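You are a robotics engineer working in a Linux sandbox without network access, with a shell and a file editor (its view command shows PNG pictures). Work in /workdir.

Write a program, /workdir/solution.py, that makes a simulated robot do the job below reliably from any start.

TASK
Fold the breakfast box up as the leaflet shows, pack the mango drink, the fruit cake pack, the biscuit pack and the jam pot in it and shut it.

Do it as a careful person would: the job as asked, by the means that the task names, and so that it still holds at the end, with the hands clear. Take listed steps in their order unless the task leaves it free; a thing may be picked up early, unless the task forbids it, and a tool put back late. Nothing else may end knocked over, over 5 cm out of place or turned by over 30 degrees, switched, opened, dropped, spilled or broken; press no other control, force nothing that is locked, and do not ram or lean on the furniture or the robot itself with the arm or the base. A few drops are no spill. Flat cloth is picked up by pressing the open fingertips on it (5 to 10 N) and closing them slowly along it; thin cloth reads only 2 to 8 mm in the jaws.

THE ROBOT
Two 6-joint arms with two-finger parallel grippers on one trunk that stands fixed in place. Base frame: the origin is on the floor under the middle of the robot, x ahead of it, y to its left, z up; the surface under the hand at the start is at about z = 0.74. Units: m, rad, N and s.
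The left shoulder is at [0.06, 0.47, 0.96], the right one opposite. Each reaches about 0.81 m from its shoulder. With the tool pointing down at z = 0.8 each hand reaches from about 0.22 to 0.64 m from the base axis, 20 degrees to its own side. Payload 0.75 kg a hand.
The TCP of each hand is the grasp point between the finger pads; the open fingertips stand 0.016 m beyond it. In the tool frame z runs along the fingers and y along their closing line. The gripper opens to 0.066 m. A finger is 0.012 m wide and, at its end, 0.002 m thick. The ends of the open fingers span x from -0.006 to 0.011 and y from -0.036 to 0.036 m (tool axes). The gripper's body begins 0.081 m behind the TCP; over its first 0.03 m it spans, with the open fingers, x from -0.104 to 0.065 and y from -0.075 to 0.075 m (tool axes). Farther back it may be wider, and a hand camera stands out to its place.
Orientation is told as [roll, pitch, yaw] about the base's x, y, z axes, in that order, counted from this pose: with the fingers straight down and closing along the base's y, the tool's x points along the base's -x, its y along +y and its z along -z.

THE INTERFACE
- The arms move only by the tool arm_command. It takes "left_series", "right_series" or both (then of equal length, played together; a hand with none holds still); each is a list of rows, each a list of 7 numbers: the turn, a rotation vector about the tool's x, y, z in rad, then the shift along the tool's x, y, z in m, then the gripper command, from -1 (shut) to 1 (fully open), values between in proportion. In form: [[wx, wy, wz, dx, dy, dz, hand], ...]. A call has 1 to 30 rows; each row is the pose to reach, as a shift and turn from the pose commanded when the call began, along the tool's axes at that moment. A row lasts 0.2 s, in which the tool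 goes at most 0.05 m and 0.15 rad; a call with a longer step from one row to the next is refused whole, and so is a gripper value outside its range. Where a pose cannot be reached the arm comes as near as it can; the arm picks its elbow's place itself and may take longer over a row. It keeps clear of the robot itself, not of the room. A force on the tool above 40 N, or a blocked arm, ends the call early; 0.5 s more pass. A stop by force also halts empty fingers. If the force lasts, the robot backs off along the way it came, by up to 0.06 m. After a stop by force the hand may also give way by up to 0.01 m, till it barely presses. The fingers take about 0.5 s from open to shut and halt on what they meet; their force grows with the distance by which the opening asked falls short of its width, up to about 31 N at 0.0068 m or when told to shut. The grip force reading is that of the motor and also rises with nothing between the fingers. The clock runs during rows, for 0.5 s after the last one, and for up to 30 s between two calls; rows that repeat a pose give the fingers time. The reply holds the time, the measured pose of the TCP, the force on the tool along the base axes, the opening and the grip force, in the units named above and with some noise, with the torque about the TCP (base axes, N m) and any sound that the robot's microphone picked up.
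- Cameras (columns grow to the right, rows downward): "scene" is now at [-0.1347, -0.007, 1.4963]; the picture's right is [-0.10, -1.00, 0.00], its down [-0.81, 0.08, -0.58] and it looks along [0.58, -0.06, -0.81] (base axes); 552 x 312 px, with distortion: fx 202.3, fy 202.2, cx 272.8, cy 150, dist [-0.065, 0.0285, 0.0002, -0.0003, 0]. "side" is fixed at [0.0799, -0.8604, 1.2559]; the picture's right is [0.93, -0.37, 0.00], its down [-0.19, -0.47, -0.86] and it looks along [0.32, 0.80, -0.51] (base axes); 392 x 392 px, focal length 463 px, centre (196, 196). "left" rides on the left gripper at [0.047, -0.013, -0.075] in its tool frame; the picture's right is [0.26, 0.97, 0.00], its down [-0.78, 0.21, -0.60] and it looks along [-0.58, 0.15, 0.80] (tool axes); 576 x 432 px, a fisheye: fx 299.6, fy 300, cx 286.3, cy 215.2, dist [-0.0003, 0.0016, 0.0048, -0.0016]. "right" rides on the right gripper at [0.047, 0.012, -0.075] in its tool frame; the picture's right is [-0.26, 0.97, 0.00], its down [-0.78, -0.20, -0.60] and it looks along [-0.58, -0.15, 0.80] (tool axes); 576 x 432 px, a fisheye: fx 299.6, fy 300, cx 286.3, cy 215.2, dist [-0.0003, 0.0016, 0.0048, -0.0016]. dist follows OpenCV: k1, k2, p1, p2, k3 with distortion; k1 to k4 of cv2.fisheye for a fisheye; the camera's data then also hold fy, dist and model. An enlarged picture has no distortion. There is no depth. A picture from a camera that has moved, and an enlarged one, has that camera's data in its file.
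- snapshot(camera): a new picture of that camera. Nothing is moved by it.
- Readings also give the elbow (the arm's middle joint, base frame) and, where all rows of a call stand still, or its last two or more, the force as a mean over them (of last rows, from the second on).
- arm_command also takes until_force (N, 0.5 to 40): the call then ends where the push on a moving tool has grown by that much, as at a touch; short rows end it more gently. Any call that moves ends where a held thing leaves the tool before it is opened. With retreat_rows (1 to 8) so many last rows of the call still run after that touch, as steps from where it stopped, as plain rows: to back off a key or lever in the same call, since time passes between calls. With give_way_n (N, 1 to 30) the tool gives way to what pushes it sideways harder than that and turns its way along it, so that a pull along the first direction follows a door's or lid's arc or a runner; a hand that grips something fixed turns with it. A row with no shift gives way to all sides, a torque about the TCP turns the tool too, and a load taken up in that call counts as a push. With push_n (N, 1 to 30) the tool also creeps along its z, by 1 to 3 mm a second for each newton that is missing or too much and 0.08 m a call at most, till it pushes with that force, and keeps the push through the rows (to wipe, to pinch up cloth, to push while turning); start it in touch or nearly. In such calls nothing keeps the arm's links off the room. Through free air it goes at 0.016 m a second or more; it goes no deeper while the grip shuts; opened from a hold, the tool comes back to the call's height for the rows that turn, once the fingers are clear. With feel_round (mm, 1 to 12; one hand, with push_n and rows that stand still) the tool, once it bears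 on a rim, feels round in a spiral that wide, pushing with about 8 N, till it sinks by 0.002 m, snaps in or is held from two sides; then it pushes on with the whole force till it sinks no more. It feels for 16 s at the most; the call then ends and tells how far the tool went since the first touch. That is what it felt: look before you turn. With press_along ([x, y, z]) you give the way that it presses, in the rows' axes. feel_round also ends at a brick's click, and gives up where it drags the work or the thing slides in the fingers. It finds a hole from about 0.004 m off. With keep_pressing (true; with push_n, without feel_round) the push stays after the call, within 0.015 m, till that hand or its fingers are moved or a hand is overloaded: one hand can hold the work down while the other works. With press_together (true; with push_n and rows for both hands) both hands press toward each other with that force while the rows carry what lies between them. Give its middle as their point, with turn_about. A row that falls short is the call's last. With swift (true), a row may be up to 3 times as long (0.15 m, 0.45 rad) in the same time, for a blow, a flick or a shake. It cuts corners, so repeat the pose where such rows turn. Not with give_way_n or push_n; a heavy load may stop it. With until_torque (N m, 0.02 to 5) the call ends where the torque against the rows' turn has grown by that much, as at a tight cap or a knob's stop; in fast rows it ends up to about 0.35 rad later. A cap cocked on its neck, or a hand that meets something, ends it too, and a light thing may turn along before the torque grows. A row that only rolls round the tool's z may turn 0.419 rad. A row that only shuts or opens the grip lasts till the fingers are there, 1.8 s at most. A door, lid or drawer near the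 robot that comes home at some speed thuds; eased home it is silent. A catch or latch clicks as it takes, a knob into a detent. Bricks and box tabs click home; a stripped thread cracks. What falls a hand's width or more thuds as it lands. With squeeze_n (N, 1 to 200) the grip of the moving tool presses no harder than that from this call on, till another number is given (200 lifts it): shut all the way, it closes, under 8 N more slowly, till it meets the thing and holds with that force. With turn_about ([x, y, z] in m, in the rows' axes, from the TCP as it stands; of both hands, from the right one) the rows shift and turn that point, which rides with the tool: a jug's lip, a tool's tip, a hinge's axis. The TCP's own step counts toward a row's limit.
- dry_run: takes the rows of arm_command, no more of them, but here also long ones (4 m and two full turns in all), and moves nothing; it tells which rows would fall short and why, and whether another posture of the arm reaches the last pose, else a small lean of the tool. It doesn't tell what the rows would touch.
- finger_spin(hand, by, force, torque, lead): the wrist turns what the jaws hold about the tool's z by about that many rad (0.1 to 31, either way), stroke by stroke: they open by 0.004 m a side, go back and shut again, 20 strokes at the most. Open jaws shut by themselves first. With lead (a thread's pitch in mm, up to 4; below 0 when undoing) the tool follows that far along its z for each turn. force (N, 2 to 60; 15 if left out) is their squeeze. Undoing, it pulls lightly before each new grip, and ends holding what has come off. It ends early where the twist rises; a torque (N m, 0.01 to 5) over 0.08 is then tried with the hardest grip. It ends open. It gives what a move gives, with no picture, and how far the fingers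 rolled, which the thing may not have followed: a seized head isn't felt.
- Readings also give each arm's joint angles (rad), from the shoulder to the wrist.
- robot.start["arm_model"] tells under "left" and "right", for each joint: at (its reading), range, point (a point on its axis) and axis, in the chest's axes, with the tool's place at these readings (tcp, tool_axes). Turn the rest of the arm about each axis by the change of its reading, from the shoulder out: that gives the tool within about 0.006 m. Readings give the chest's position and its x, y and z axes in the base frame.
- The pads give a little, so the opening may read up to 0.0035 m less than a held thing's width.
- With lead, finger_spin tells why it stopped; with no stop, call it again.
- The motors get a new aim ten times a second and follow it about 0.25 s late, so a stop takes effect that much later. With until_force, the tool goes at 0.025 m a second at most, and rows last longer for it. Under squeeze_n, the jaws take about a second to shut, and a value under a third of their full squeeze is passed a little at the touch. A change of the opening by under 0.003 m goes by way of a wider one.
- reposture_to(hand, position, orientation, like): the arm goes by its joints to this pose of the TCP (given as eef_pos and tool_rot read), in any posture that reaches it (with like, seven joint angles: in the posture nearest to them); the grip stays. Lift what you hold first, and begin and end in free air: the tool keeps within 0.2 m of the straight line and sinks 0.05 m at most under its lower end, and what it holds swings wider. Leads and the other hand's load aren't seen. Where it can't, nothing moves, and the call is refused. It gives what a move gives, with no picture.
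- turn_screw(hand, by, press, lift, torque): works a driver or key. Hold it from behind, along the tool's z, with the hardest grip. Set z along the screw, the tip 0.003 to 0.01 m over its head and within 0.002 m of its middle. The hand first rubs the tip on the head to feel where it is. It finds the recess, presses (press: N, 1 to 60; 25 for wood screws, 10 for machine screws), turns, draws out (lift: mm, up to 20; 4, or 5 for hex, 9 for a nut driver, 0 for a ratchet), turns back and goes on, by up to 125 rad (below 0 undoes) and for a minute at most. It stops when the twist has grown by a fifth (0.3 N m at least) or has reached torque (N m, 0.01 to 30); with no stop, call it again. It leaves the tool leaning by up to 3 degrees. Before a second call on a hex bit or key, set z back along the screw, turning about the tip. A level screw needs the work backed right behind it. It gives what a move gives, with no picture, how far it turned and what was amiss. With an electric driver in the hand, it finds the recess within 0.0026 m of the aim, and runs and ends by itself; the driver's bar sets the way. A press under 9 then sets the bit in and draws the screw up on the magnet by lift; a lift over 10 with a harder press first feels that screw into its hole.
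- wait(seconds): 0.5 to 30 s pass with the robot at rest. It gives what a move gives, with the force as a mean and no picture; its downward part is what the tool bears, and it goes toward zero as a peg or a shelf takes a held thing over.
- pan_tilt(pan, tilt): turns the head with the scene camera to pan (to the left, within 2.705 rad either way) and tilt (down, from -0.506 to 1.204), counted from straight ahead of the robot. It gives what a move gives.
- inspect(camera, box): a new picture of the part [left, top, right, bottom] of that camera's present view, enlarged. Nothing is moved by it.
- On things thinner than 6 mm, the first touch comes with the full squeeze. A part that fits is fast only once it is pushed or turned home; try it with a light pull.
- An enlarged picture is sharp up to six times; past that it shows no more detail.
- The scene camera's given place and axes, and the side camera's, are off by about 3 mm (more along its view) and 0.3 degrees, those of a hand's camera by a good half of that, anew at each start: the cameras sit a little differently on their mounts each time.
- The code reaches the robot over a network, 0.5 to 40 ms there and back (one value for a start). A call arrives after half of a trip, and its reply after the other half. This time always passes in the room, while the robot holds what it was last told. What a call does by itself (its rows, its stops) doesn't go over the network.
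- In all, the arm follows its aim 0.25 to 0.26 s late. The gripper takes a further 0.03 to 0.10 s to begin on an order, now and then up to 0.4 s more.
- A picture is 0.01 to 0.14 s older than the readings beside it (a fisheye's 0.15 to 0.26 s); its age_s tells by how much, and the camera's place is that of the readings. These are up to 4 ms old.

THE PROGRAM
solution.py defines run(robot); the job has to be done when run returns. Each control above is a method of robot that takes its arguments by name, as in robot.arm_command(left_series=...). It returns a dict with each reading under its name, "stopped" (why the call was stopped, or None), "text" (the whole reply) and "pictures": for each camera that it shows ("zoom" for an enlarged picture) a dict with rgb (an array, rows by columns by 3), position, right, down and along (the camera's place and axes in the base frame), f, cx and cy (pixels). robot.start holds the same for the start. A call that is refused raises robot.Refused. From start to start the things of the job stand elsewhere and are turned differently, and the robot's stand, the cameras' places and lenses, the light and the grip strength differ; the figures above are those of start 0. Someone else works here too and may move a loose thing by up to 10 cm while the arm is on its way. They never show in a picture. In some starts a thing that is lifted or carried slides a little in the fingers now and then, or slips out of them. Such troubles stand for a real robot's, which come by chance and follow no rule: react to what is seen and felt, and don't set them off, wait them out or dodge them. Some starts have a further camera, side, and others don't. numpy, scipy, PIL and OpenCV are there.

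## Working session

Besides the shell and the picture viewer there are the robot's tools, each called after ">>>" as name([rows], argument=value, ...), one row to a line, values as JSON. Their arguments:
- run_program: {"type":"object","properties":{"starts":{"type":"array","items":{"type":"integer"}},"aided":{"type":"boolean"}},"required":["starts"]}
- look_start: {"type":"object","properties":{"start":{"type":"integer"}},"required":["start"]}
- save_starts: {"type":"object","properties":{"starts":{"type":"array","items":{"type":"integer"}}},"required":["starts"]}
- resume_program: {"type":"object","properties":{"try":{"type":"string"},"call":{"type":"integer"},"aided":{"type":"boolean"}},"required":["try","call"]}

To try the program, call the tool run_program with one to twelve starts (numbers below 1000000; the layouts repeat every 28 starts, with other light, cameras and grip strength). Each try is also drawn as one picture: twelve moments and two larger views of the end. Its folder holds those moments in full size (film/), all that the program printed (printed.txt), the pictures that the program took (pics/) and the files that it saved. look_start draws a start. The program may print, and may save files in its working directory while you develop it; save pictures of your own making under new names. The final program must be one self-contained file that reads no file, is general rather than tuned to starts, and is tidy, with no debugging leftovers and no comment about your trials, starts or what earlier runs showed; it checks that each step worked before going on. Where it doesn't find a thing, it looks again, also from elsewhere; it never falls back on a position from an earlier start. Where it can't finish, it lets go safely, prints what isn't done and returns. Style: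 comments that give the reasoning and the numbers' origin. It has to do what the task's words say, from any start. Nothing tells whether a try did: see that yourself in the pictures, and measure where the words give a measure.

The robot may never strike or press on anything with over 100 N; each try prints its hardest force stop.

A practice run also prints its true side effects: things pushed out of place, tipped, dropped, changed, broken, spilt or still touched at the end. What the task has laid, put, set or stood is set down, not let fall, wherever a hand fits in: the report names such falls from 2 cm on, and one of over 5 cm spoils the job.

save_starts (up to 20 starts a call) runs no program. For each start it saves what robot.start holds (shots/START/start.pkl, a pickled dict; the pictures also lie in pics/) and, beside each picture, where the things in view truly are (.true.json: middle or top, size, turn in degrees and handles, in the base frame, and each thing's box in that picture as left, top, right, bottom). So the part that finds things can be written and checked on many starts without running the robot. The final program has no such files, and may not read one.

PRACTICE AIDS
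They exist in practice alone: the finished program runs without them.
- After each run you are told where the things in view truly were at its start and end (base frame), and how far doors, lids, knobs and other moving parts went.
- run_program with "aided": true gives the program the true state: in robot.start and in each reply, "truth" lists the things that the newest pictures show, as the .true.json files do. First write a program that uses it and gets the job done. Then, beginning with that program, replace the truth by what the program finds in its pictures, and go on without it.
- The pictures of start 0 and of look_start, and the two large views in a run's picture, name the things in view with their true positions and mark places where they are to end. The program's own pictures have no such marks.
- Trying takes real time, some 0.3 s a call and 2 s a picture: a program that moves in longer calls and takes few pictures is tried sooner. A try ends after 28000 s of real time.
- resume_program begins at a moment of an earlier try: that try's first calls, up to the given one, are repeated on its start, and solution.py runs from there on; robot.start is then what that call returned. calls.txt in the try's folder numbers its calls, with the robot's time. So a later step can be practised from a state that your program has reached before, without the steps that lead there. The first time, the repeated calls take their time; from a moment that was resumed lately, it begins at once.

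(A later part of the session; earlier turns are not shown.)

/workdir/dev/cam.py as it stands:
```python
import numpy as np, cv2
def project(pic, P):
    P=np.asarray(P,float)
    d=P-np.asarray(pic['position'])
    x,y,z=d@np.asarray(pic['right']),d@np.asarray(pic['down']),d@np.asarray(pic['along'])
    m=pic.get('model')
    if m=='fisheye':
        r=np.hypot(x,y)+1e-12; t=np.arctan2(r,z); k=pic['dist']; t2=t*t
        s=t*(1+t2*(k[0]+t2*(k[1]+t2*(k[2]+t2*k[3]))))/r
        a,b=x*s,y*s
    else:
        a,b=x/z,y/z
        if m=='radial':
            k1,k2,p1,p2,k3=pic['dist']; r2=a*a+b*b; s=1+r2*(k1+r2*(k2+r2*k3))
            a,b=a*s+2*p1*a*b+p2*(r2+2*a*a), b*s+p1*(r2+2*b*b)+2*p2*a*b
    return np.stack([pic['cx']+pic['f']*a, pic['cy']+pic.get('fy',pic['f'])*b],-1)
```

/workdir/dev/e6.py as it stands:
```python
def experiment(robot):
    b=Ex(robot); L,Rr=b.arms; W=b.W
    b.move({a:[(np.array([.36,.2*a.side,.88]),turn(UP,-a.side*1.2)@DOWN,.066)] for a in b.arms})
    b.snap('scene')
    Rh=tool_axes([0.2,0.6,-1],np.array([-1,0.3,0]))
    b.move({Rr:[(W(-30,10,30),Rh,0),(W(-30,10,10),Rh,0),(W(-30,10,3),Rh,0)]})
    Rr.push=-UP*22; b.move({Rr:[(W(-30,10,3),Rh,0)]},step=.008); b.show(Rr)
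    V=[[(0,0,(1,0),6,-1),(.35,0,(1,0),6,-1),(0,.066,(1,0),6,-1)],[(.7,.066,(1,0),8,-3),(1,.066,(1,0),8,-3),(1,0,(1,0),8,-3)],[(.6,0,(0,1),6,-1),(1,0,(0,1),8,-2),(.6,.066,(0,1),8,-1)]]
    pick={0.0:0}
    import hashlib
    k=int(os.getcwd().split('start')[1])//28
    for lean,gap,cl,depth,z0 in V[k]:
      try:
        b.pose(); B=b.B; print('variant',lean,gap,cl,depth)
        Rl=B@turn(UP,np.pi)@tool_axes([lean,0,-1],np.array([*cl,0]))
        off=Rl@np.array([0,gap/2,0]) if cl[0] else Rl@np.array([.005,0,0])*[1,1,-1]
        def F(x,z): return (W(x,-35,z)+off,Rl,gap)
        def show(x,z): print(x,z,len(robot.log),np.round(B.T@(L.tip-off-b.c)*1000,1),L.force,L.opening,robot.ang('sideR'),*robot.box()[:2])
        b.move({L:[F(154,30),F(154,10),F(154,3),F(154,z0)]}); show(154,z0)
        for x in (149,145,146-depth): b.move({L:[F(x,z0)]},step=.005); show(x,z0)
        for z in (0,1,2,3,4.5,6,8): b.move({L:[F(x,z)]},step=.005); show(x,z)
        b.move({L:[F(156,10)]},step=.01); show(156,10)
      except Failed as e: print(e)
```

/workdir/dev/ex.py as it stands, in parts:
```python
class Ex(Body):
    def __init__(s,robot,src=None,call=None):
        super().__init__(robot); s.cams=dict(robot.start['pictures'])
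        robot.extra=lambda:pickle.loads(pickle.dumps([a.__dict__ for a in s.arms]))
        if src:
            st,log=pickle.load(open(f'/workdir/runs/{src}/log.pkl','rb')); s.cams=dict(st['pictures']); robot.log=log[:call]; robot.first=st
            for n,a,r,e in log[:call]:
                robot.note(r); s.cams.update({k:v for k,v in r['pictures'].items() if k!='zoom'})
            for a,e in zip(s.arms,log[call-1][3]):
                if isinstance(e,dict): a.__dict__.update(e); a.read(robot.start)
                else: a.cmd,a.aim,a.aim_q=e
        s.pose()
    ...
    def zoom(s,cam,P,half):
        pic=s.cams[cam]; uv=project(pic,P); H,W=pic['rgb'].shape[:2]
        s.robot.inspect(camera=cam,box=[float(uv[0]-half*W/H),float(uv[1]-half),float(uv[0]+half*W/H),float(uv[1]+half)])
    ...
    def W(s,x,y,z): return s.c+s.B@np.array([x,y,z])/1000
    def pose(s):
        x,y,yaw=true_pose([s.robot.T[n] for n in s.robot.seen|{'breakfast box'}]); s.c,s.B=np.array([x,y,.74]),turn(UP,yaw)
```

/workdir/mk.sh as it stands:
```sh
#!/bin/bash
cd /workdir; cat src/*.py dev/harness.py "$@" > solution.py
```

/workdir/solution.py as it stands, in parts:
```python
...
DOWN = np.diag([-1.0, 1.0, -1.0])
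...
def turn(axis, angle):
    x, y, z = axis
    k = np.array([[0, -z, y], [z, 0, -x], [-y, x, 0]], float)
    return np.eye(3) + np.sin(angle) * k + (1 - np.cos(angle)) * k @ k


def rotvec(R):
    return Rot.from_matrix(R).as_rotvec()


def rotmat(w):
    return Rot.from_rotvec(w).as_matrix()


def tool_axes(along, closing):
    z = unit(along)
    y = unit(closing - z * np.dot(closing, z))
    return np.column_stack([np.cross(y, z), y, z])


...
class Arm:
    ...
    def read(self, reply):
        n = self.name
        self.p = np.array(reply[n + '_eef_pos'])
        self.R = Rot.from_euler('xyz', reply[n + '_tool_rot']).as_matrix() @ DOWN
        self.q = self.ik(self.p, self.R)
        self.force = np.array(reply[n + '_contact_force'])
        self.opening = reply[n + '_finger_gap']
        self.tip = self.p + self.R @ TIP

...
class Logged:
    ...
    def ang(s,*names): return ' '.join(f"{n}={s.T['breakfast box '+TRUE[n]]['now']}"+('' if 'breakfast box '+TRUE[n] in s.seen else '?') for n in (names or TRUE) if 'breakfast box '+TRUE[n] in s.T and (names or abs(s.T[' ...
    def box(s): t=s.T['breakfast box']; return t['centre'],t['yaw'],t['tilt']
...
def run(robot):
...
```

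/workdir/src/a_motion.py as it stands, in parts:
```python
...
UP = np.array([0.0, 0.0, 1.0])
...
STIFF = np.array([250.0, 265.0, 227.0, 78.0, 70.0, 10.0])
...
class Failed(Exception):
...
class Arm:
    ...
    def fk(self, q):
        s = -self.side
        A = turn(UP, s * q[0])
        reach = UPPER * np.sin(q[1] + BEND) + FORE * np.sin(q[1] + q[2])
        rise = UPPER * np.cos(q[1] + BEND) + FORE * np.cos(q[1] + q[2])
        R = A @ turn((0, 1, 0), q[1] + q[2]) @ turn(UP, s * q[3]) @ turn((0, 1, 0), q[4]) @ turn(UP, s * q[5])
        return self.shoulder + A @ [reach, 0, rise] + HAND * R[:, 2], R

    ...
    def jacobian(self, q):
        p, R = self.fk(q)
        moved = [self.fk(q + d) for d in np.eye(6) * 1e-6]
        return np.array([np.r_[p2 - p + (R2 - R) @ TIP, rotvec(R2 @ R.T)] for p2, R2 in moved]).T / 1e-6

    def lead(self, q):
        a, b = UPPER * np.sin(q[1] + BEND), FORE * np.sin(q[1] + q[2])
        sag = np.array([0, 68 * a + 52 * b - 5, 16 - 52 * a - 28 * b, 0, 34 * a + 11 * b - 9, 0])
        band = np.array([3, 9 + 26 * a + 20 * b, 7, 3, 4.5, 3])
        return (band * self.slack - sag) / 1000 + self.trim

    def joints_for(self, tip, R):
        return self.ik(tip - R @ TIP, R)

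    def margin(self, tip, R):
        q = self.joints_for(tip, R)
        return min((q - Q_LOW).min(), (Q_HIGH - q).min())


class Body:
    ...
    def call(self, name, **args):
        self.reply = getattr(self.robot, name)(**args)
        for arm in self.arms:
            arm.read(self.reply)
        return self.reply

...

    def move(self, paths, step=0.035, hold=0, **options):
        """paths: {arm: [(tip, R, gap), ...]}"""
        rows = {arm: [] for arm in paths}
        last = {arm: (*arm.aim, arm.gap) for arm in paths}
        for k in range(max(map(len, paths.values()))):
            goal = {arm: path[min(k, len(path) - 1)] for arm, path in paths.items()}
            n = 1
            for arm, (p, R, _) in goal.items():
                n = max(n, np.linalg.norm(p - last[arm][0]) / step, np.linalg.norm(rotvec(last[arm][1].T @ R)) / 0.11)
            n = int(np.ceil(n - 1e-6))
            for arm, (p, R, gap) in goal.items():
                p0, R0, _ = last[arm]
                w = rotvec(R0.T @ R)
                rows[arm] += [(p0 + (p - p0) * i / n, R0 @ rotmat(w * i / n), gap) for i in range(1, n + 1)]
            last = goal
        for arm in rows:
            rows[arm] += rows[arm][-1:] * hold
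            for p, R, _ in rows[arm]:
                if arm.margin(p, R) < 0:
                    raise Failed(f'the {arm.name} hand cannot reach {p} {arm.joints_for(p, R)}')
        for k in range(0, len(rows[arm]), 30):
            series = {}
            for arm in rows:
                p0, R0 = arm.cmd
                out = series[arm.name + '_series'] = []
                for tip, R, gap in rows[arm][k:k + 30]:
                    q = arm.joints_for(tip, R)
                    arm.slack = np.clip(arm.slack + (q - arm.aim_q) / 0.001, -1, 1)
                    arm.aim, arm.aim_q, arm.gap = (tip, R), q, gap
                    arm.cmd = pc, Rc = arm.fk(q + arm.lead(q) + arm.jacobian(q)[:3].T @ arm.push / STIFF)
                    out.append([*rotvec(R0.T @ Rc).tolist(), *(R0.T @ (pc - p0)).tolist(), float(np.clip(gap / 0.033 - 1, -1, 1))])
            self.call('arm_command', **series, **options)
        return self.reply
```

```bash
cd /workdir && cat > dev/fake.py <<'EOF'
"""fake.py start [run call]: runs solution.py against a robot that simply goes where it is told (reach / step checks only)."""
import sys,os,pickle,json,glob,numpy as np
sys.path.insert(0,'/workdir')
import solution as S
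from scipy.spatial.transform import Rotation as Rot
n=int(sys.argv[1])
class Fake:
    class Refused(Exception): pass
    def __init__(s):
        st=pickle.load(open(f'/workdir/shots/{n%28}/start.pkl','rb')); s.pics=st['pictures']
        T={}
        for f in glob.glob(f'/workdir/shots/{n%28}/pics/*.true.json'):
            t=json.load(open(f))
            for x in (t if isinstance(t,list) else t['things']): T[x['name']]=x
        st['truth']=list(T.values()); s.cmd={a:S.Arm(a,st).cmd for a in('left','right')}
        if len(sys.argv)>3:
            _,log=pickle.load(open(f'/workdir/runs/{sys.argv[2]}/log.pkl','rb')); e=log[int(sys.argv[3])-1]; st=dict(e[2]); s.cmd={a:x['cmd'] for a,x in zip(('left','right'),e[3])}
        s.start=st; s.r=dict(st); s.r['pictures']={}; s.n=0
    def put(s,a,p,R):
        s.cmd[a]=(p,R); s.r[a+'_eef_pos']=list(p); s.r[a+'_tool_rot']=list(Rot.from_matrix(R@S.DOWN).as_euler('xyz'))
    def arm_command(s,**k):
        for a in('left','right'):
            rows=k.get(a+'_series')
            if rows is None: continue
            assert len(rows)<=30; last=np.zeros(7); p,R=s.cmd[a]
            for r in map(np.array,rows):
                if np.linalg.norm(r[3:6]-last[3:6])>.05 or np.linalg.norm(S.rotvec(S.rotmat(last[:3]).T@S.rotmat(r[:3])))>.15: raise s.Refused(f'step {last} {r}')
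                last=r
            s.put(a,p+R@r[3:6],R@S.rotmat(r[:3])); s.r[a+'_finger_gap']=(r[6]+1)*.033; T=len(rows)*.2+.5
        s.r['time_s']=round(s.r['time_s']+T,1); return dict(s.r)
    def reposture_to(s,hand,position,orientation,like=None):
        s.put(hand,np.array(position),Rot.from_euler('xyz',orientation).as_matrix()@S.DOWN); return dict(s.r)
    def snapshot(s,camera): return dict(s.r,pictures={camera:s.pics[camera]})
    def inspect(s,camera,box): return dict(s.r,pictures={'zoom':s.pics[camera]})
    def wait(s,**k): return dict(s.r)
    pan_tilt=wait
f=Fake(); d=f'/tmp/fake_start{n}'; os.makedirs(d,exist_ok=True); os.chdir(d); S.run(f)
t=open('dev.txt').read().splitlines()
bad=[l for l in t if 'cannot' in l or 'Error' in l or 'Refused' in l or l.startswith('  File')]
print(n,'sim time',f.r['time_s'],'lines',len(t),*[b[:200] for b in bad],sep=' | ')
EOF
sed -i 's/Rh=tool_axes(\[0.2,0.6,-1\]/Rh=tool_axes([0.2,0.55,-1]/; s/W(-30,10,/W(-20,50,/g' dev/e6.py && ./mk.sh dev/cam.py dev/ex.py dev/e6.py && for s in 7 35 63; do python3 dev/fake.py $s; done
```

```text
7 | sim time | 5.2 | lines | 20 |   File "/workdir/solution.py", line 184, in run |   File "/workdir/solution.py", line 243, in experiment |   File "/workdir/solution.py", line 155, in move |   File "/workdir/solution.py", line 112, in call |   File "/workdir/solution.py", line 174, in g |   File "/workdir/dev/fake.py", line 27, in arm_command |     if np.linalg.norm(r[3:6]-last[3:6])>.05 or np.linalg.norm(S.rotvec(S.rotmat(last[:3]).T@S.rotmat(r[:3])))>.15: raise s.Refused(f'step {last} {r}') | Fake.Refused: step [0. 0. 0. 0. 0. 0. 0.] [-0.0494  0.103   0.01    0.0463  0.0147  0.0283 -1.    ]
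35 | sim time | 5.2 | lines | 20 |   File "/workdir/solution.py", line 184, in run |   File "/workdir/solution.py", line 243, in experiment |   File "/workdir/solution.py", line 155, in move |   File "/workdir/solution.py", line 112, in call |   File "/workdir/solution.py", line 174, in g |   File "/workdir/dev/fake.py", line 27, in arm_command |     if np.linalg.norm(r[3:6]-last[3:6])>.05 or np.linalg.norm(S.rotvec(S.rotmat(last[:3]).T@S.rotmat(r[:3])))>.15: raise s.Refused(f'step {last} {r}') | Fake.Refused: step [0. 0. 0. 0. 0. 0. 0.] [-0.0494  0.103   0.01    0.0463  0.0147  0.0283 -1.    ]
63 | sim time | 5.2 | lines | 20 |   File "/workdir/solution.py", line 184, in run |   File "/workdir/solution.py", line 243, in experiment |   File "/workdir/solution.py", line 155, in move |   File "/workdir/solution.py", line 112, in call |   File "/workdir/solution.py", line 174, in g |   File "/workdir/dev/fake.py", line 27, in arm_command |     if np.linalg.norm(r[3:6]-last[3:6])>.05 or np.linalg.norm(S.rotvec(S.rotmat(last[:3]).T@S.rotmat(r[:3])))>.15: raise s.Refused(f'step {last} {r}') | Fake.Refused: step [0. 0. 0. 0. 0. 0. 0.] [-0.0494  0.103   0.01    0.0463  0.0147  0.0283 -1.    ]
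```

```bash
cd /workdir && python3 - <<'EOF'
s=open('src/a_motion.py').read()
i=s.index('    def move(self')
s=s[:i]+'''    def move(self, paths, step=0.035, hold=0, **options):
        """paths: {arm: [(tip, R, gap[, push]), ...]}"""
        rows = {arm: [] for arm in paths}
        last = {arm: (*arm.aim, arm.gap, arm.push) for arm in paths}
        for k in range(max(map(len, paths.values()))):
            goal = {arm: (*path[min(k, len(path) - 1)], np.zeros(3))[:4] for arm, path in paths.items()}
            n = 1
            for arm, (p, R, _, push) in goal.items():
                p0, R0, _, push0 = last[arm]
                n = max(n, np.linalg.norm(p - p0) / step + np.linalg.norm(push - push0) / 12,
                        np.linalg.norm(rotvec(R0.T @ R)) / 0.11 + np.linalg.norm(push - push0) / 12)
            n = int(np.ceil(n - 1e-6))
            for arm, (p, R, gap, push) in goal.items():
                p0, R0, _, push0 = last[arm]
                w = rotvec(R0.T @ R)
                rows[arm] += [(p0 + (p - p0) * u, R0 @ rotmat(w * u), gap, push0 + (push - push0) * u)
                              for u in np.arange(1, n + 1) / n]
            last = goal
        for arm in rows:
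            rows[arm] += rows[arm][-1:] * hold
            for p, R, *_ in rows[arm]:
                if arm.margin(p, R) < 0:
                    raise Failed(f'the {arm.name} hand cannot reach {p} {arm.joints_for(p, R)}')
        for k in range(0, len(rows[arm]), 30):
            series = {}
            for arm in rows:
                p0, R0 = arm.cmd
                out = series[arm.name + '_series'] = []
                for tip, R, gap, push in rows[arm][k:k + 30]:
                    q = arm.joints_for(tip, R)
                    arm.slack = np.clip(arm.slack + (q - arm.aim_q) / 0.001, -1, 1)
                    arm.aim, arm.aim_q, arm.gap, arm.push = (tip, R), q, gap, push
                    arm.cmd = pc, Rc = arm.fk(q + arm.lead(q) + arm.jacobian(q)[:3].T @ push / STIFF)
                    out.append([*rotvec(R0.T @ Rc).tolist(), *(R0.T @ (pc - p0)).tolist(), float(np.clip(gap / 0.033 - 1, -1, 1))])
            self.call('arm_command', **series, **options)
        return self.reply
'''
open('src/a_motion.py','w').write(s)
s=open('dev/e6.py').read()
s=s.replace("Rr.push=-UP*22; b.move({Rr:[(W(-20,50,3),Rh,0)]},step=.008)","b.move({Rr:[(W(-20,50,3),Rh,0,-UP*20)]},step=.008)")
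open('dev/e6.py','w').write(s)
EOF
./mk.sh dev/cam.py dev/ex.py dev/e6.py && for s in 7 35 63; do python3 dev/fake.py $s; done
```

```text
7 | sim time | 35.7 | lines | 40
35 | sim time | 35.7 | lines | 40
63 | sim time | 37.3 | lines | 40
```

>>> run_program(starts=[7,35,63], aided=true)

```text
start 7: the program ran to its end; ended at 39 s after 40 calls; force stops 0; side effects: hk box is still touched; picture: runs/012_start7/film.png
truly, at the start (base frame, m): breakfast box middle [0.462, 0.07, 0.741], turned -175.0 degrees; mango drink middle [0.319, 0.318, 0.756], turned 78.0 degrees; breakfast box inside top [0.462, 0.068, 0.743], turned -175.0 degrees; fruit cake pack middle [0.329, 0.442, 0.756], turned -48.0 degrees; biscuit pack middle [0.327, -0.371, 0.753], turned -134.0 degrees; jam pot middle [0.445, -0.479, 0.757], turned 174.0 degrees; breakfast box inner wall middle [0.446, 0.244, 0.741], turned to -0.0 degrees (shut 90.0, open 0.0); breakfast box wall top middle [0.448, 0.215, 0.741], turned to -0.0 degrees (shut 90.0, open 0.0); breakfast box front wall middle [0.451, 0.187, 0.741], turned to -0.0 degrees (shut 90.0, open 0.0); breakfast box right lid wing middle [0.373, -0.172, 0.741], turned to 0.0 degrees (shut 90.0, open 0.0); breakfast box right back ear middle [0.352, -0.058, 0.741], turned to 0.0 degrees (shut 90.0, open 0.0); breakfast box right front ear middle [0.329, 0.175, 0.741], turned to -0.0 degrees (shut 90.0, open 0.0); breakfast box left front ear middle [0.572, 0.198, 0.741], turned to -0.0 degrees (shut 90.0, open 0.0); breakfast box lid middle [0.484, -0.158, 0.741], turned to 0.0 degrees (shut 90.0, open 0.0); breakfast box back wall middle [0.473, -0.047, 0.741], turned to -0.0 degrees (shut 90.0, open 0.0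); breakfast box right side middle [0.341, 0.058, 0.741], turned to 0.0 degrees (shut 90.0, open 0.0)
truly, at the end (base frame, m): breakfast box middle [0.463, 0.069, 0.741], turned -175.0 degrees; mango drink middle [0.319, 0.318, 0.756], turned 78.0 degrees; breakfast box inside top [0.463, 0.068, 0.743], turned -175.0 degrees; fruit cake pack middle [0.329, 0.442, 0.756], turned -48.0 degrees; biscuit pack middle [0.327, -0.371, 0.753], turned -134.0 degrees; jam pot middle [0.445, -0.479, 0.757], turned 174.0 degrees; breakfast box right side middle [0.341, 0.058, 0.742], turned to 0.5 degrees (shut 90.0, open 0.0); breakfast box back wall middle [0.473, -0.047, 0.741], turned to 0.1 degrees (shut 90.0, open 0.0); breakfast box right front ear middle [0.33, 0.175, 0.742], turned to -0.0 degrees (shut 90.0, open 0.0); breakfast box left side middle [0.584, 0.081, 0.742], turned to 0.1 degrees (shut 90.0, open 0.0); breakfast box left back ear middle [0.595, -0.036, 0.742], turned to 0.1 degrees (shut 90.0, open 0.0); breakfast box right back ear middle [0.352, -0.058, 0.742], turned to 0.1 degrees (shut 90.0, open 0.0); breakfast box front wall middle [0.452, 0.186, 0.742], turned to 0.0 degrees (shut 90.0, open 0.0); breakfast box wall top middle [0.449, 0.215, 0.742], turned to -0.0 degrees (shut 90.0, open 0.0); breakfast box lid middle [0.484, -0.159, 0.742], turned to -0.1 degrees (shut 90.0, open 0.0); breakfast box inner wall middle [0.446, 0.243, 0.742], turned to -0.0 degrees (shut 90.0, open 0.0)
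truly, parts that move: breakfast box inner wall turns from 90 (shut) to 0 (open) degrees: -0 at the start, -0 to -0 on the way, -0 at the end; breakfast box wall top turns from 90 (shut) to 0 (open) degrees: -0 at the start, -0 to -0 on the way, -0 at the end; breakfast box front wall turns from 90 (shut) to 0 (open) degrees: -0 at the start, -0 to -0 on the way, 0 at the end; breakfast box right lid wing turns from 90 (shut) to 0 (open) degrees: 0 at the start, 0 to 0 on the way, 0 at the end; breakfast box right back ear turns from 90 (shut) to 0 (open) degrees: 0 at the start, 0 to 0.1 on the way, 0.1 at the end; breakfast box right front ear turns from 90 (shut) to 0 (open) degrees: -0 at the start, -0 to -0 on the way, -0 at the end; breakfast box left front ear turns from 90 (shut) to 0 (open) degrees: -0 at the start, -0 to -0 on the way, -0 at the end; breakfast box lid turns from 90 (shut) to 0 (open) degrees: 0 at the start, -0.1 to 0 on the way, -0.1 at the end

start 35: the program ran to its end; ended at 37 s after 40 calls; force stops 0; side effects: hk box is still touched; picture: runs/012_start35/film.png
truly, at the start (base frame, m): breakfast box middle [0.462, 0.07, 0.741], turned -175.0 degrees; mango drink middle [0.319, 0.318, 0.756], turned 78.0 degrees; breakfast box inside top [0.462, 0.068, 0.743], turned -175.0 degrees; fruit cake pack middle [0.329, 0.442, 0.756], turned -48.0 degrees; biscuit pack middle [0.327, -0.371, 0.753], turned -134.0 degrees; jam pot middle [0.445, -0.479, 0.757], turned 174.0 degrees; breakfast box right front ear middle [0.329, 0.175, 0.741], turned to -0.0 degrees (shut 90.0, open 0.0); breakfast box front wall middle [0.451, 0.187, 0.741], turned to -0.0 degrees (shut 90.0, open 0.0); breakfast box wall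 top middle [0.448, 0.215, 0.741], turned to -0.0 degrees (shut 90.0, open 0.0); breakfast box inner wall middle [0.446, 0.244, 0.741], turned to -0.0 degrees (shut 90.0, open 0.0); breakfast box right side middle [0.341, 0.058, 0.741], turned to 0.0 degrees (shut 90.0, open 0.0); breakfast box right back ear middle [0.352, -0.058, 0.741], turned to 0.0 degrees (shut 90.0, open 0.0); breakfast box right lid wing middle [0.373, -0.172, 0.741], turned to 0.0 degrees (shut 90.0, open 0.0); breakfast box left front ear middle [0.572, 0.198, 0.741], turned to -0.0 degrees (shut 90.0, open 0.0); breakfast box left side middle [0.584, 0.081, 0.741], turned to 0.0 degrees (shut 90.0, open 0.0); breakfast box back wall middle [0.473, -0.047, 0.741], turned to -0.0 degrees (shut 90.0, open 0.0)
truly, at the end (base frame, m): breakfast box middle [0.463, 0.07, 0.741], turned -175.0 degrees; mango drink middle [0.319, 0.318, 0.756], turned 78.0 degrees; breakfast box inside top [0.463, 0.069, 0.743], turned -175.0 degrees; fruit cake pack middle [0.329, 0.442, 0.756], turned -48.0 degrees; biscuit pack middle [0.327, -0.371, 0.753], turned -134.0 degrees; jam pot middle [0.445, -0.479, 0.757], turned 174.0 degrees; breakfast box back wall middle [0.474, -0.046, 0.741], turned to 0.1 degrees (shut 90.0, open 0.0); breakfast box right side middle [0.341, 0.059, 0.742], turned to 0.1 degrees (shut 90.0, open 0.0); breakfast box right front ear middle [0.331, 0.176, 0.742], turned to -0.0 degrees (shut 90.0, open 0.0); breakfast box left side middle [0.584, 0.082, 0.742], turned to 0.1 degrees (shut 90.0, open 0.0); breakfast box left back ear middle [0.595, -0.035, 0.742], turned to 0.1 degrees (shut 90.0, open 0.0); breakfast box right back ear middle [0.352, -0.057, 0.742], turned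 to 0.1 degrees (shut 90.0, open 0.0); breakfast box front wall middle [0.452, 0.187, 0.742], turned to 0.1 degrees (shut 90.0, open 0.0); breakfast box lid middle [0.484, -0.158, 0.742], turned to -0.1 degrees (shut 90.0, open 0.0); breakfast box wall top middle [0.449, 0.216, 0.742], turned to -0.0 degrees (shut 90.0, open 0.0); breakfast box left front ear middle [0.574, 0.199, 0.742], turned to -0.0 degrees (shut 90.0, open 0.0)
truly, parts that move: breakfast box right front ear turns from 90 (shut) to 0 (open) degrees: -0 at the start, -0 to -0 on the way, -0 at the end; breakfast box front wall turns from 90 (shut) to 0 (open) degrees: -0 at the start, -0 to 0.1 on the way, 0.1 at the end; breakfast box wall top turns from 90 (shut) to 0 (open) degrees: -0 at the start, -0 to -0 on the way, -0 at the end; breakfast box inner wall turns from 90 (shut) to 0 (open) degrees: -0 at the start, -0 to -0 on the way, -0 at the end; breakfast box right side turns from 90 (shut) to 0 (open) degrees: 0 at the start, 0 to 0.1 on the way, 0.1 at the end; breakfast box right back ear turns from 90 (shut) to 0 (open) degrees: 0 at the start, 0 to 0.1 on the way, 0.1 at the end; breakfast box right lid wing turns from 90 (shut) to 0 (open) degrees: 0 at the start, 0 to 0 on the way, 0 at the end; breakfast box left front ear turns from 90 (shut) to 0 (open) degrees: -0 at the start, -0 to -0 on the way, -0 at the end

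start 63: the program ran to its end; ended at 38 s after 40 calls; force stops 0; side effects: hk box is still touched; picture: runs/012_start63/film.png
truly, at the start (base frame, m): breakfast box middle [0.462, 0.07, 0.741], turned -175.0 degrees; mango drink middle [0.319, 0.318, 0.756], turned 78.0 degrees; breakfast box inside top [0.462, 0.068, 0.743], turned -175.0 degrees; fruit cake pack middle [0.329, 0.442, 0.756], turned -48.0 degrees; biscuit pack middle [0.327, -0.371, 0.753], turned -134.0 degrees; jam pot middle [0.445, -0.479, 0.757], turned 174.0 degrees; breakfast box right lid wing middle [0.373, -0.172, 0.741], turned to 0.0 degrees (shut 90.0, open 0.0); breakfast box right back ear middle [0.352, -0.058, 0.741], turned to 0.0 degrees (shut 90.0, open 0.0); breakfast box right front ear middle [0.329, 0.175, 0.741], turned to -0.0 degrees (shut 90.0, open 0.0); breakfast box right side middle [0.341, 0.058, 0.741], turned to 0.0 degrees (shut 90.0, open 0.0); breakfast box lid middle [0.484, -0.158, 0.741], turned to 0.0 degrees (shut 90.0, open 0.0); breakfast box back wall middle [0.473, -0.047, 0.741], turned to -0.0 degrees (shut 90.0, open 0.0); breakfast box front wall middle [0.451, 0.187, 0.741], turned to -0.0 degrees (shut 90.0, open 0.0); breakfast box wall top middle [0.448, 0.215, 0.741], turned to -0.0 degrees (shut 90.0, open 0.0); breakfast box inner wall middle [0.446, 0.244, 0.741], turned to -0.0 degrees (shut 90.0, open 0.0); breakfast box lid flap middle [0.494, -0.265, 0.741], turned to 0.0 degrees (shut 90.0, open 0.0)
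truly, at the end (base frame, m): breakfast box middle [0.462, 0.07, 0.741], turned -175.0 degrees; mango drink middle [0.319, 0.318, 0.756], turned 78.0 degrees; breakfast box inside top [0.463, 0.069, 0.743], turned -175.0 degrees; fruit cake pack middle [0.329, 0.442, 0.756], turned -48.0 degrees; biscuit pack middle [0.327, -0.371, 0.753], turned -134.0 degrees; jam pot middle [0.445, -0.479, 0.757], turned 174.0 degrees; breakfast box right side middle [0.341, 0.059, 0.742], turned to 0.1 degrees (shut 90.0, open 0.0); breakfast box back wall middle [0.473, -0.046, 0.741], turned to 0.1 degrees (shut 90.0, open 0.0); breakfast box right front ear middle [0.33, 0.176, 0.742], turned to -0.0 degrees (shut 90.0, open 0.0); breakfast box left side middle [0.584, 0.082, 0.742], turned to 0.1 degrees (shut 90.0, open 0.0); breakfast box left back ear middle [0.595, -0.034, 0.742], turned to 0.1 degrees (shut 90.0, open 0.0); breakfast box right back ear middle [0.352, -0.058, 0.742], turned to 0.1 degrees (shut 90.0, open 0.0); breakfast box front wall middle [0.451, 0.187, 0.742], turned to -0.0 degrees (shut 90.0, open 0.0); breakfast box lid middle [0.484, -0.158, 0.742], turned to -0.1 degrees (shut 90.0, open 0.0); breakfast box wall top middle [0.449, 0.216, 0.742], turned to -0.0 degrees (shut 90.0, open 0.0); breakfast box left front ear middle [0.573, 0.199, 0.742], turned to -0.0 degrees (shut 90.0, open 0.0)
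truly, parts that move: breakfast box right lid wing turns from 90 (shut) to 0 (open) degrees: 0 at the start, 0 to 0 on the way, 0 at the end; breakfast box right back ear turns from 90 (shut) to 0 (open) degrees: 0 at the start, 0 to 0.1 on the way, 0.1 at the end; breakfast box right front ear turns from 90 (shut) to 0 (open) degrees: -0 at the start, -0 to -0 on the way, -0 at the end; breakfast box right side turns from 90 (shut) to 0 (open) degrees: 0 at the start, 0 to 0.1 on the way, 0.1 at the end; breakfast box lid turns from 90 (shut) to 0 (open) degrees: 0 at the start, -0.1 to 0 on the way, -0.1 at the end; breakfast box back wall turns from 90 (shut) to 0 (open) degrees: -0 at the start, -0 to 0.1 on the way, 0.1 at the end; breakfast box front wall turns from 90 (shut) to 0 (open) degrees: -0 at the start, -0 to -0 on the way, -0 at the end; breakfast box wall top turns from 90 (shut) to 0 (open) degrees: -0 at the start, -0 to -0 on the way, -0 at the end
```

```bash
cd /workdir && for s in 7 35 63; do cut -c1-130 runs/012_start$s/dev.txt | sed 's/  */ /g; s/, 0.741\]//' ; done
```

```text
 4 r 6.5 [-20.7 48.8 4.8] e [-0.7 -1.2 1.8] F [10.3 9.5 22.5] [0.463, 0.07 -175.0 0
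variant 0 0 (1, 0) 6
154 -1 5 [154.8 -37.5 0.6] [-2.7 4.5 9.5] 0.0 sideR=0.0 [0.463, 0.07 -175.0
149 -1 6 [151.1 -35.2 0.5] [-7.4 6.1 6.1] 0.0 sideR=0.0 [0.463, 0.07 -175.0
145 -1 7 [147.7 -34.7 0.5] [-9.4 6.3 5.6] 0.0 sideR=0.0 [0.463, 0.07 -175.0
140 -1 8 [147.7 -34.6 0.5] [-12.3 9. 8.1] 0.0 sideR=-0.0 [0.463, 0.07 -175.0
140 0 9 [147.6 -34.5 0.5] [-7.8 3.5 -1.8] 0.0 sideR=0.1 [0.463, 0.07 -175.0
140 1 10 [147.6 -34.4 0.7] [-8.4 3.3 -3.4] 0.0 sideR=0.3 [0.463, 0.07 -175.0
140 2 11 [147.6 -34.4 0.9] [-6.6 0.9 -3.6] 0.0 sideR=0.6 [0.463, 0.07 -175.0
140 3 12 [147.5 -34.6 1.3] [-6. -1.2 -4.9] 0.0 sideR=0.8 [0.463, 0.07 -175.0
140 4.5 13 [147.7 -34.3 2. ] [-5.6 -0.5 -5.6] 0.0 sideR=1.6 [0.463, 0.07 -175.0
140 6 14 [147.5 -34.3 3.5] [-5.5 -0.5 -5.7] 0.0 sideR=3.0 [0.463, 0.07 -175.0
140 8 15 [147.1 -34.6 4.2] [-4.8 -0.9 -6.4] 0.0 sideR=4.2 [0.463, 0.07 -175.0
156 10 16 [154.8 -34.5 10.7] [ 3.8 -6.5 -4.1] 0.0 sideR=0.9 [0.463, 0.07 -175.0
variant 0.35 0 (1, 0) 6
154 -1 17 [152.7 -36.3 1.6] [-3.2 5.5 8.4] 0.0 sideR=0.9 [0.463, 0.07 -175.0
149 -1 18 [152.5 -35.9 1.5] [-10.3 9.4 14.8] 0.0 sideR=0.9 [0.463, 0.07 -175.0
145 -1 19 [148.6 -33. 1.6] [-4.3 4.4 2.9] 0.0 sideR=0.9 [0.462, 0.07 -175.0
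140 -1 20 [145.3 -31.9 1.3] [-11.1 6.3 8.2] 0.0 sideR=0.9 [0.462, 0.07 -175.0
140 0 21 [145.1 -31.8 1.4] [-5.8 -2. -3.7] 0.0 sideR=0.8 [0.462, 0.07 -175.0
140 1 22 [145.1 -32.5 1.6] [-6.1 -0.7 -4.4] 0.0 sideR=0.8 [0.463, 0.07 -175.0
140 2 23 [145.2 -32.5 2.2] [-6.7 -1.2 -4.1] 0.0 sideR=1.0 [0.463, 0.07 -175.0
140 3 24 [145.2 -32.4 2.5] [-5. -4.7 -5.1] 0.0 sideR=1.0 [0.463, 0.07 -175.0
140 4.5 25 [144.9 -32.3 3. ] [-4. -4.3 -5. ] 0.0 sideR=1.0 [0.463, 0.07 -175.0
140 6 26 [138.6 -34.6 7.9] [ 0.9 -1.1 -3.8] 0.0 sideR=0.7 [0.463, 0.07 -175.0
140 8 27 [138.5 -35.7 8.9] [ 1.3 -3.1 -4.6] 0.0 sideR=0.7 [0.463, 0.07 -175.0
156 10 28 [154.3 -35.8 10.2] [ 2.8 -5.4 -4. ] 0.0 sideR=0.7 [0.463, 0.07 -175.0
variant 0 0.066 (1, 0) 6
154 -1 29 [154.6 -39.7 3.4] [-7.3 8.5 13.8] 0.0649 sideR=0.7 [0.463, 0.07 -175.0
149 -1 30 [150.2 -36. 3.3] [-9.4 9.1 10.7] 0.0649 sideR=0.7 [0.463, 0.069 -175.0
145 -1 31 [148. -34.5 3.1] [-8.4 8.7 9.3] 0.0649 sideR=0.7 [0.463, 0.069 -175.0
140 -1 32 [146.1 -33.3 3.4] [-13.6 9.1 10.8] 0.0656 sideR=0.7 [0.463, 0.069 -175.0
140 0 33 [139.5 -34.6 4.8] [ 0.2 0.2 -3.1] 0.0656 sideR=0.5 [0.463, 0.069 -175.0
140 1 34 [139.2 -34.5 5. ] [ 1.5 -1.4 -2.2] 0.0656 sideR=0.5 [0.463, 0.069 -175.0
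140 2 35 [138.8 -34.5 5.5] [ 1.2 -1.3 -2.6] 0.0656 sideR=0.5 [0.463, 0.069 -175.0
140 3 36 [138.5 -34.3 5.7] [ 0.2 -1.5 -3.9] 0.0656 sideR=0.5 [0.463, 0.069 -175.0
140 4.5 37 [138.3 -34.4 6. ] [-0.3 -1.1 -3.3] 0.0656 sideR=0.5 [0.463, 0.069 -175.0
140 6 38 [138. -33.9 7.5] [ 0.7 -1.2 -3.6] 0.0656 sideR=0.5 [0.463, 0.069 -175.0
140 8 39 [138.2 -34.2 9.7] [-0.2 -1.6 -3.6] 0.0656 sideR=0.5 [0.463, 0.069 -175.0
156 10 40 [155.2 -35.3 10.9] [ 4.6 -6. -2.9] 0.0656 sideR=0.5 [0.463, 0.069 -175.0
 4 r 6.5 [-20.8 49.8 5. ] e [-0.8 -0.2 2. ] F [ 3.9 2.9 19.2] [0.463, 0.071 -175.0 0
variant 0.7 0.066 (1, 0) 8
154 -3 5 [153.1 -34. 3.5] [-8.5 12.7 14.7] 0.0657 sideR=0.0 [0.463, 0.071 -175.0
149 -3 6 [152.7 -33.1 3.5] [-13.5 11.6 20.3] 0.0657 sideR=0.0 [0.463, 0.071 -175.0
145 -3 7 [151.7 -31.9 3.2] [-16.1 12.8 21.4] 0.066 sideR=0.0 [0.463, 0.071 -175.0
138 -3 8 [146.2 -28.3 3.6] [-16.7 8.9 18.7] 0.066 sideR=0.0 [0.463, 0.071 -175.0
138 0 9 [142.2 -29.3 3.3] [-5.5 -1. -0.7] 0.066 sideR=0.0 [0.463, 0.071 -175.0
138 1 10 [142.2 -29.5 3.3] [-4.3 -0.8 -2.1] 0.066 sideR=0.1 [0.463, 0.071 -175.0
138 2 11 [142.2 -29.6 3.4] [-3.4 -5.9 -3.8] 0.066 sideR=0.1 [0.463, 0.071 -175.0
138 3 12 [142.1 -30.1 3.2] [-2.9 -5.3 -4.5] 0.066 sideR=0.1 [0.463, 0.071 -175.0
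138 4.5 13 [142.3 -32.2 3.3] [-3.6 -5.4 -4.9] 0.066 sideR=0.1 [0.463, 0.071 -175.0
138 6 14 [142.1 -33.1 4. ] [-1.7 -6.1 -5. ] 0.066 sideR=0.1 [0.463, 0.071 -175.0
138 8 15 [137.8 -35.8 7.3] [ 2. -4.4 -4.6] 0.066 sideR=0.0 [0.463, 0.071 -175.0
156 10 16 [154.4 -33.6 9.6] [ 2.6 -4.9 -4. ] 0.066 sideR=0.0 [0.463, 0.071 -175.0
variant 1 0.066 (1, 0) 8
154 -3 17 [153.6 -33.7 4.4] [-9. 13.1 19.2] 0.0648 sideR=0.0 [0.463, 0.07 -175.0
149 -3 18 [153. -32.8 4.3] [-13.9 12.6 20.2] 0.0651 sideR=0.0 [0.463, 0.07 -175.0
145 -3 19 [152.1 -31. 4.4] [-16.3 13.1 21.6] 0.0654 sideR=0.0 [0.463, 0.07 -175.0
138 -3 20 [147.4 -27.2 4.3] [-17.4 10.2 21. ] 0.0654 sideR=0.0 [0.463, 0.07 -175.0
138 0 21 [141.9 -30.6 4.6] [-4.5 -2.7 -0.6] 0.066 sideR=0.0 [0.463, 0.07 -175.0
138 1 22 [141.7 -30.9 4.5] [-3.4 -6.1 -1.3] 0.066 sideR=0.0 [0.463, 0.07 -175.0
138 2 23 [141.8 -31.2 4.3] [-2.7 -5.9 -3. ] 0.066 sideR=0.0 [0.463, 0.07 -175.0
138 3 24 [141.8 -31.5 4.4] [-2.3 -5.5 -3.5] 0.066 sideR=0.0 [0.463, 0.07 -175.0
138 4.5 25 [141.7 -32.2 4.5] [-1.7 -4.9 -4.2] 0.066 sideR=0.0 [0.463, 0.07 -175.0
138 6 26 [141.9 -32.6 5.3] [-1.3 -5.2 -4.2] 0.066 sideR=0.0 [0.463, 0.07 -175.0
138 8 27 [137.5 -34.8 8.5] [ 1.8 -5.9 -4.5] 0.066 sideR=0.1 [0.463, 0.07 -175.0
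156 10 28 [155.1 -34. 10.2] [ 1.3 -5.4 -4.2] 0.066 sideR=0.1 [0.463, 0.07 -175.0
variant 1 0 (1, 0) 8
 !! 29 arm_command None {'left hand out of reach, approached as far as the arm can': "row 1 (row 1: the arm would meet the robot
154 -3 29 [148.1 -32.3 32.7] [ 1. -0.9 2.3] 0.0 sideR=0.1 [0.463, 0.07 -175.0
149 -3 30 [144. -36.1 31.7] [-0.5 2.3 1.9] 0.0 sideR=0.1 [0.463, 0.07 -175.0
145 -3 31 [140.4 -38.3 31.6] [-0.8 3.4 2.1] 0.0 sideR=0.1 [0.463, 0.07 -175.0
138 -3 32 [133.9 -40. 31.6] [-1.5 4.1 2.6] 0.0 sideR=0.1 [0.463, 0.07 -175.0
138 0 33 [133. -40.3 34.6] [ 1.7 -5.2 -3.6] 0.0 sideR=0.1 [0.463, 0.07 -175.0
138 1 34 [132.7 -40.2 35.7] [ 2.6 -5.2 -4. ] 0.0 sideR=0.1 [0.463, 0.07 -175.0
138 2 35 [132.8 -40.4 36.7] [ 1.2 -4.6 -5.2] 0.0 sideR=0.1 [0.463, 0.07 -175.0
138 3 36 [132.9 -40.3 37.7] [ 1.1 -4.7 -5.1] 0.0 sideR=0.1 [0.463, 0.07 -175.0
138 4.5 37 [132.9 -40.4 39.5] [ 1.2 -4.7 -4.2] 0.0 sideR=0.1 [0.463, 0.07 -175.0
138 6 38 [132.8 -40.5 41.5] [ 2. -4.4 -4.1] 0.0 sideR=0.1 [0.463, 0.07 -175.0
138 8 39 [132.5 -40.3 43.6] [ 2.6 -5.9 -4.9] 0.0 sideR=0.1 [0.463, 0.07 -175.0
 !! 40 arm_command None {'left hand out of reach, approached as far as the arm can': "row 2 (row 2: the arm would meet the robot
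156 10 40 [148. -40.2 45.9] [ 2. -5.6 -5.4] 0.0 sideR=0.1 [0.463, 0.07 -175.0
 4 r 6.3 [-21.2 51.3 5.1] e [-1.2 1.3 2.1] F [-0.2 -0.1 18.4] [0.463, 0.07 -175.0 0
variant 0.6 0 (0, 1) 6
154 -1 5 [153.1 -34.5 3.2] [-4.9 10.9 10.8] 0.0 sideR=0.0 [0.463, 0.07 -175.0
149 -1 6 [152.7 -34. 3.1] [-10.6 9.2 16.1] 0.0 sideR=0.0 [0.462, 0.07 -175.0
145 -1 7 [152.2 -33.2 3.1] [-15.6 10.2 18.1] 0.0 sideR=0.0 [0.462, 0.07 -175.0
140 -1 8 [148.6 -30.8 3.2] [-15. 8.9 14.1] 0.0 sideR=0.0 [0.462, 0.07 -175.0
140 0 9 [138.9 -34.6 3.4] [ 0.9 -2.3 -3.8] 0.0 sideR=0.1 [0.462, 0.07 -175.0
140 1 10 [138.8 -34.1 4.6] [ 2. -4.2 -5.7] 0.0 sideR=0.1 [0.462, 0.07 -175.0
140 2 11 [139. -34.6 4.7] [ 1.4 -3.8 -5.4] 0.0 sideR=0.1 [0.462, 0.07 -175.0
140 3 12 [138.9 -34.6 4.8] [ 1. -5.7 -4.1] 0.0 sideR=0.1 [0.462, 0.07 -175.0
140 4.5 13 [139.2 -36.4 5.8] [ 1.1 -5.8 -4.5] 0.0 sideR=0.1 [0.462, 0.07 -175.0
140 6 14 [138.8 -38.6 7. ] [ 1.2 -2.1 -4. ] 0.0 sideR=0.1 [0.462, 0.07 -175.0
140 8 15 [139.1 -38.2 7.7] [ 0.3 -2.1 -5.5] 0.0 sideR=0.1 [0.462, 0.07 -175.0
156 10 16 [154.6 -34.8 11.4] [ 2.5 -5.3 -4.8] 0.0 sideR=0.1 [0.462, 0.07 -175.0
variant 1 0 (0, 1) 8
 !! 17 arm_command None {'left hand out of reach, approached as far as the arm can': "row 6 (row 6: the arm would meet the robot
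154 -2 17 [153. -34.3 7.9] [-1. 4.9 3.3] 0.0 sideR=0.1 [0.462, 0.07 -175.0
149 -2 18 [147.9 -33.7 6.5] [-1.1 3.1 2.9] 0.0 sideR=0.1 [0.462, 0.07 -175.0
145 -2 19 [143.7 -34.6 6.6] [-0.7 4.4 2.9] 0.0 sideR=0.1 [0.462, 0.07 -175.0
138 -2 20 [137.5 -35.2 5.9] [-2.6 4. 3.5] 0.0 sideR=0.1 [0.462, 0.07 -175.0
138 0 21 [137.3 -34.2 8.8] [ 0.6 -2.9 -4.7] 0.0 sideR=0.1 [0.462, 0.07 -175.0
138 1 22 [136.8 -35.4 10.5] [ 2. -6.2 -4.6] 0.0 sideR=0.1 [0.462, 0.07 -175.0
138 2 23 [136.6 -35.6 10.7] [ 3. -5.7 -4.1] 0.0 sideR=0.1 [0.462, 0.07 -175.0
138 3 24 [136.6 -35.2 11.9] [ 2.8 -5.2 -5.9] 0.0 sideR=0.1 [0.462, 0.07 -175.0
138 4.5 25 [136.5 -35.9 14.4] [ 1.7 -5.3 -5.6] 0.0 sideR=0.1 [0.462, 0.07 -175.0
138 6 26 [136.6 -36.3 15.2] [ 1.4 -4.7 -4.6] 0.0 sideR=0.1 [0.462, 0.07 -175.0
138 8 27 [136.6 -36.1 17. ] [ 1.6 -3.5 -4.9] 0.0 sideR=0.1 [0.462, 0.07 -175.0
156 10 28 [155.3 -34.9 19.5] [ 1.3 -5.3 -4.7] 0.0 sideR=0.1 [0.462, 0.07 -175.0
variant 0.6 0.066 (0, 1) 8
154 -1 29 [152.5 -34.6 9.7] [-2.1 4. 3.9] 0.066 sideR=0.1 [0.462, 0.07 -175.0
149 -1 30 [147.7 -35.5 9.1] [-1.8 5.1 3.3] 0.066 sideR=0.1 [0.462, 0.07 -175.0
145 -1 31 [144.2 -34.8 8.9] [-2.6 5. 2.8] 0.066 sideR=0.1 [0.462, 0.07 -175.0
138 -1 32 [137.7 -34.4 8.9] [-1.8 5.1 2.5] 0.066 sideR=0.1 [0.462, 0.07 -175.0
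138 0 33 [137.6 -34.5 10.7] [-0.1 -1.2 -4.3] 0.066 sideR=0.1 [0.462, 0.07 -175.0
138 1 34 [137. -33.8 12.1] [ 1.8 -3.7 -4.1] 0.066 sideR=0.1 [0.462, 0.07 -175.0
138 2 35 [136.6 -33.9 12.7] [ 2.1 -5.1 -4.4] 0.066 sideR=0.1 [0.462, 0.07 -175.0
138 3 36 [137.5 -35.7 13.1] [-0.2 -1.3 -3.9] 0.066 sideR=0.1 [0.462, 0.07 -175.0
138 4.5 37 [136.8 -35. 14.9] [ 1.4 -4.8 -4. ] 0.066 sideR=0.1 [0.462, 0.07 -175.0
138 6 38 [137. -35.3 16.1] [ 1.5 -5.5 -5.2] 0.066 sideR=0.1 [0.462, 0.07 -175.0
138 8 39 [136.9 -35.8 18.3] [ 2.6 -4.5 -4.6] 0.066 sideR=0.1 [0.462, 0.07 -175.0
156 10 40 [155.5 -34.5 20.3] [ 2.3 -4.5 -3.8] 0.066 sideR=0.1 [0.462, 0.07 -175.0
```

```bash
cd /workdir
cat > dev/e7.py <<'EOF'
def experiment(robot):
    b=Ex(robot); L,Rr=b.arms; W=b.W
    b.move({a:[(np.array([.36,.2*a.side,.88]),turn(UP,-a.side*1.2)@DOWN,.066)] for a in b.arms})
    Rh=tool_axes([0.2,0.55,-1],np.array([-1,0.3,0]))
    b.move({Rr:[(W(-20,50,30),Rh,0),(W(-20,50,10),Rh,0),(W(-20,50,3),Rh,0),(W(-20,50,3),Rh,0,-UP*20)]})
    b.pose(); B=b.B
    Rl=B@turn(UP,np.pi)@tool_axes([0,0,-1],np.array([1,0,0]))
    def F(x,z): return (W(x,-45,z),Rl,0)
    def show(*t): print(*t,len(robot.log),b.reply['time_s'],np.round(B.T@(L.tip-b.c)*1000,1),L.force,robot.ang(),*robot.box())
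    def arc(a,d=7,low=1): a=np.radians(a); return F(96.5+51*np.cos(a)-d,1.5+50*np.sin(a)-low)
    b.move({L:[F(154,30),F(154,10),F(154,3),F(154,-1)]})
    b.move({L:[F(140,-1),F(140,3)]},step=.005); show('in')
    b.move({L:[arc(a,7,-2) for a in (3,6,10)]}); show(10)
    b.move({L:[arc(a,7,-2) for a in (14,18,22,26,30)]}); show(30)
    b.move({L:[arc(a,5,l) for a,l in ((35,0),(40,2),(45,4))]}); show(45)
    b.move({L:[F(160,30)]}); show('rel'); robot.wait(seconds=5); show('wait')
    b.move({L:[F(160,12),F(140,15),F(122,28)]},step=.008); show(60)
    b.move({L:[F(160,30)]}); show('rel')
    for x in (110,100,90,80,72):
        b.move({L:[F(125,32),F(x,32)]},step=.012); show(x); b.zoom('side',W(96,0,30),60)
        b.move({L:[F(150,32)]}); show('rel')
    robot.wait(seconds=10); show('wait');robot.wait(seconds=20); show('wait')
EOF
./mk.sh dev/cam.py dev/ex.py dev/e7.py && python3 dev/fake.py 7
```

```text
7 | sim time | 30.2 | lines | 20
```

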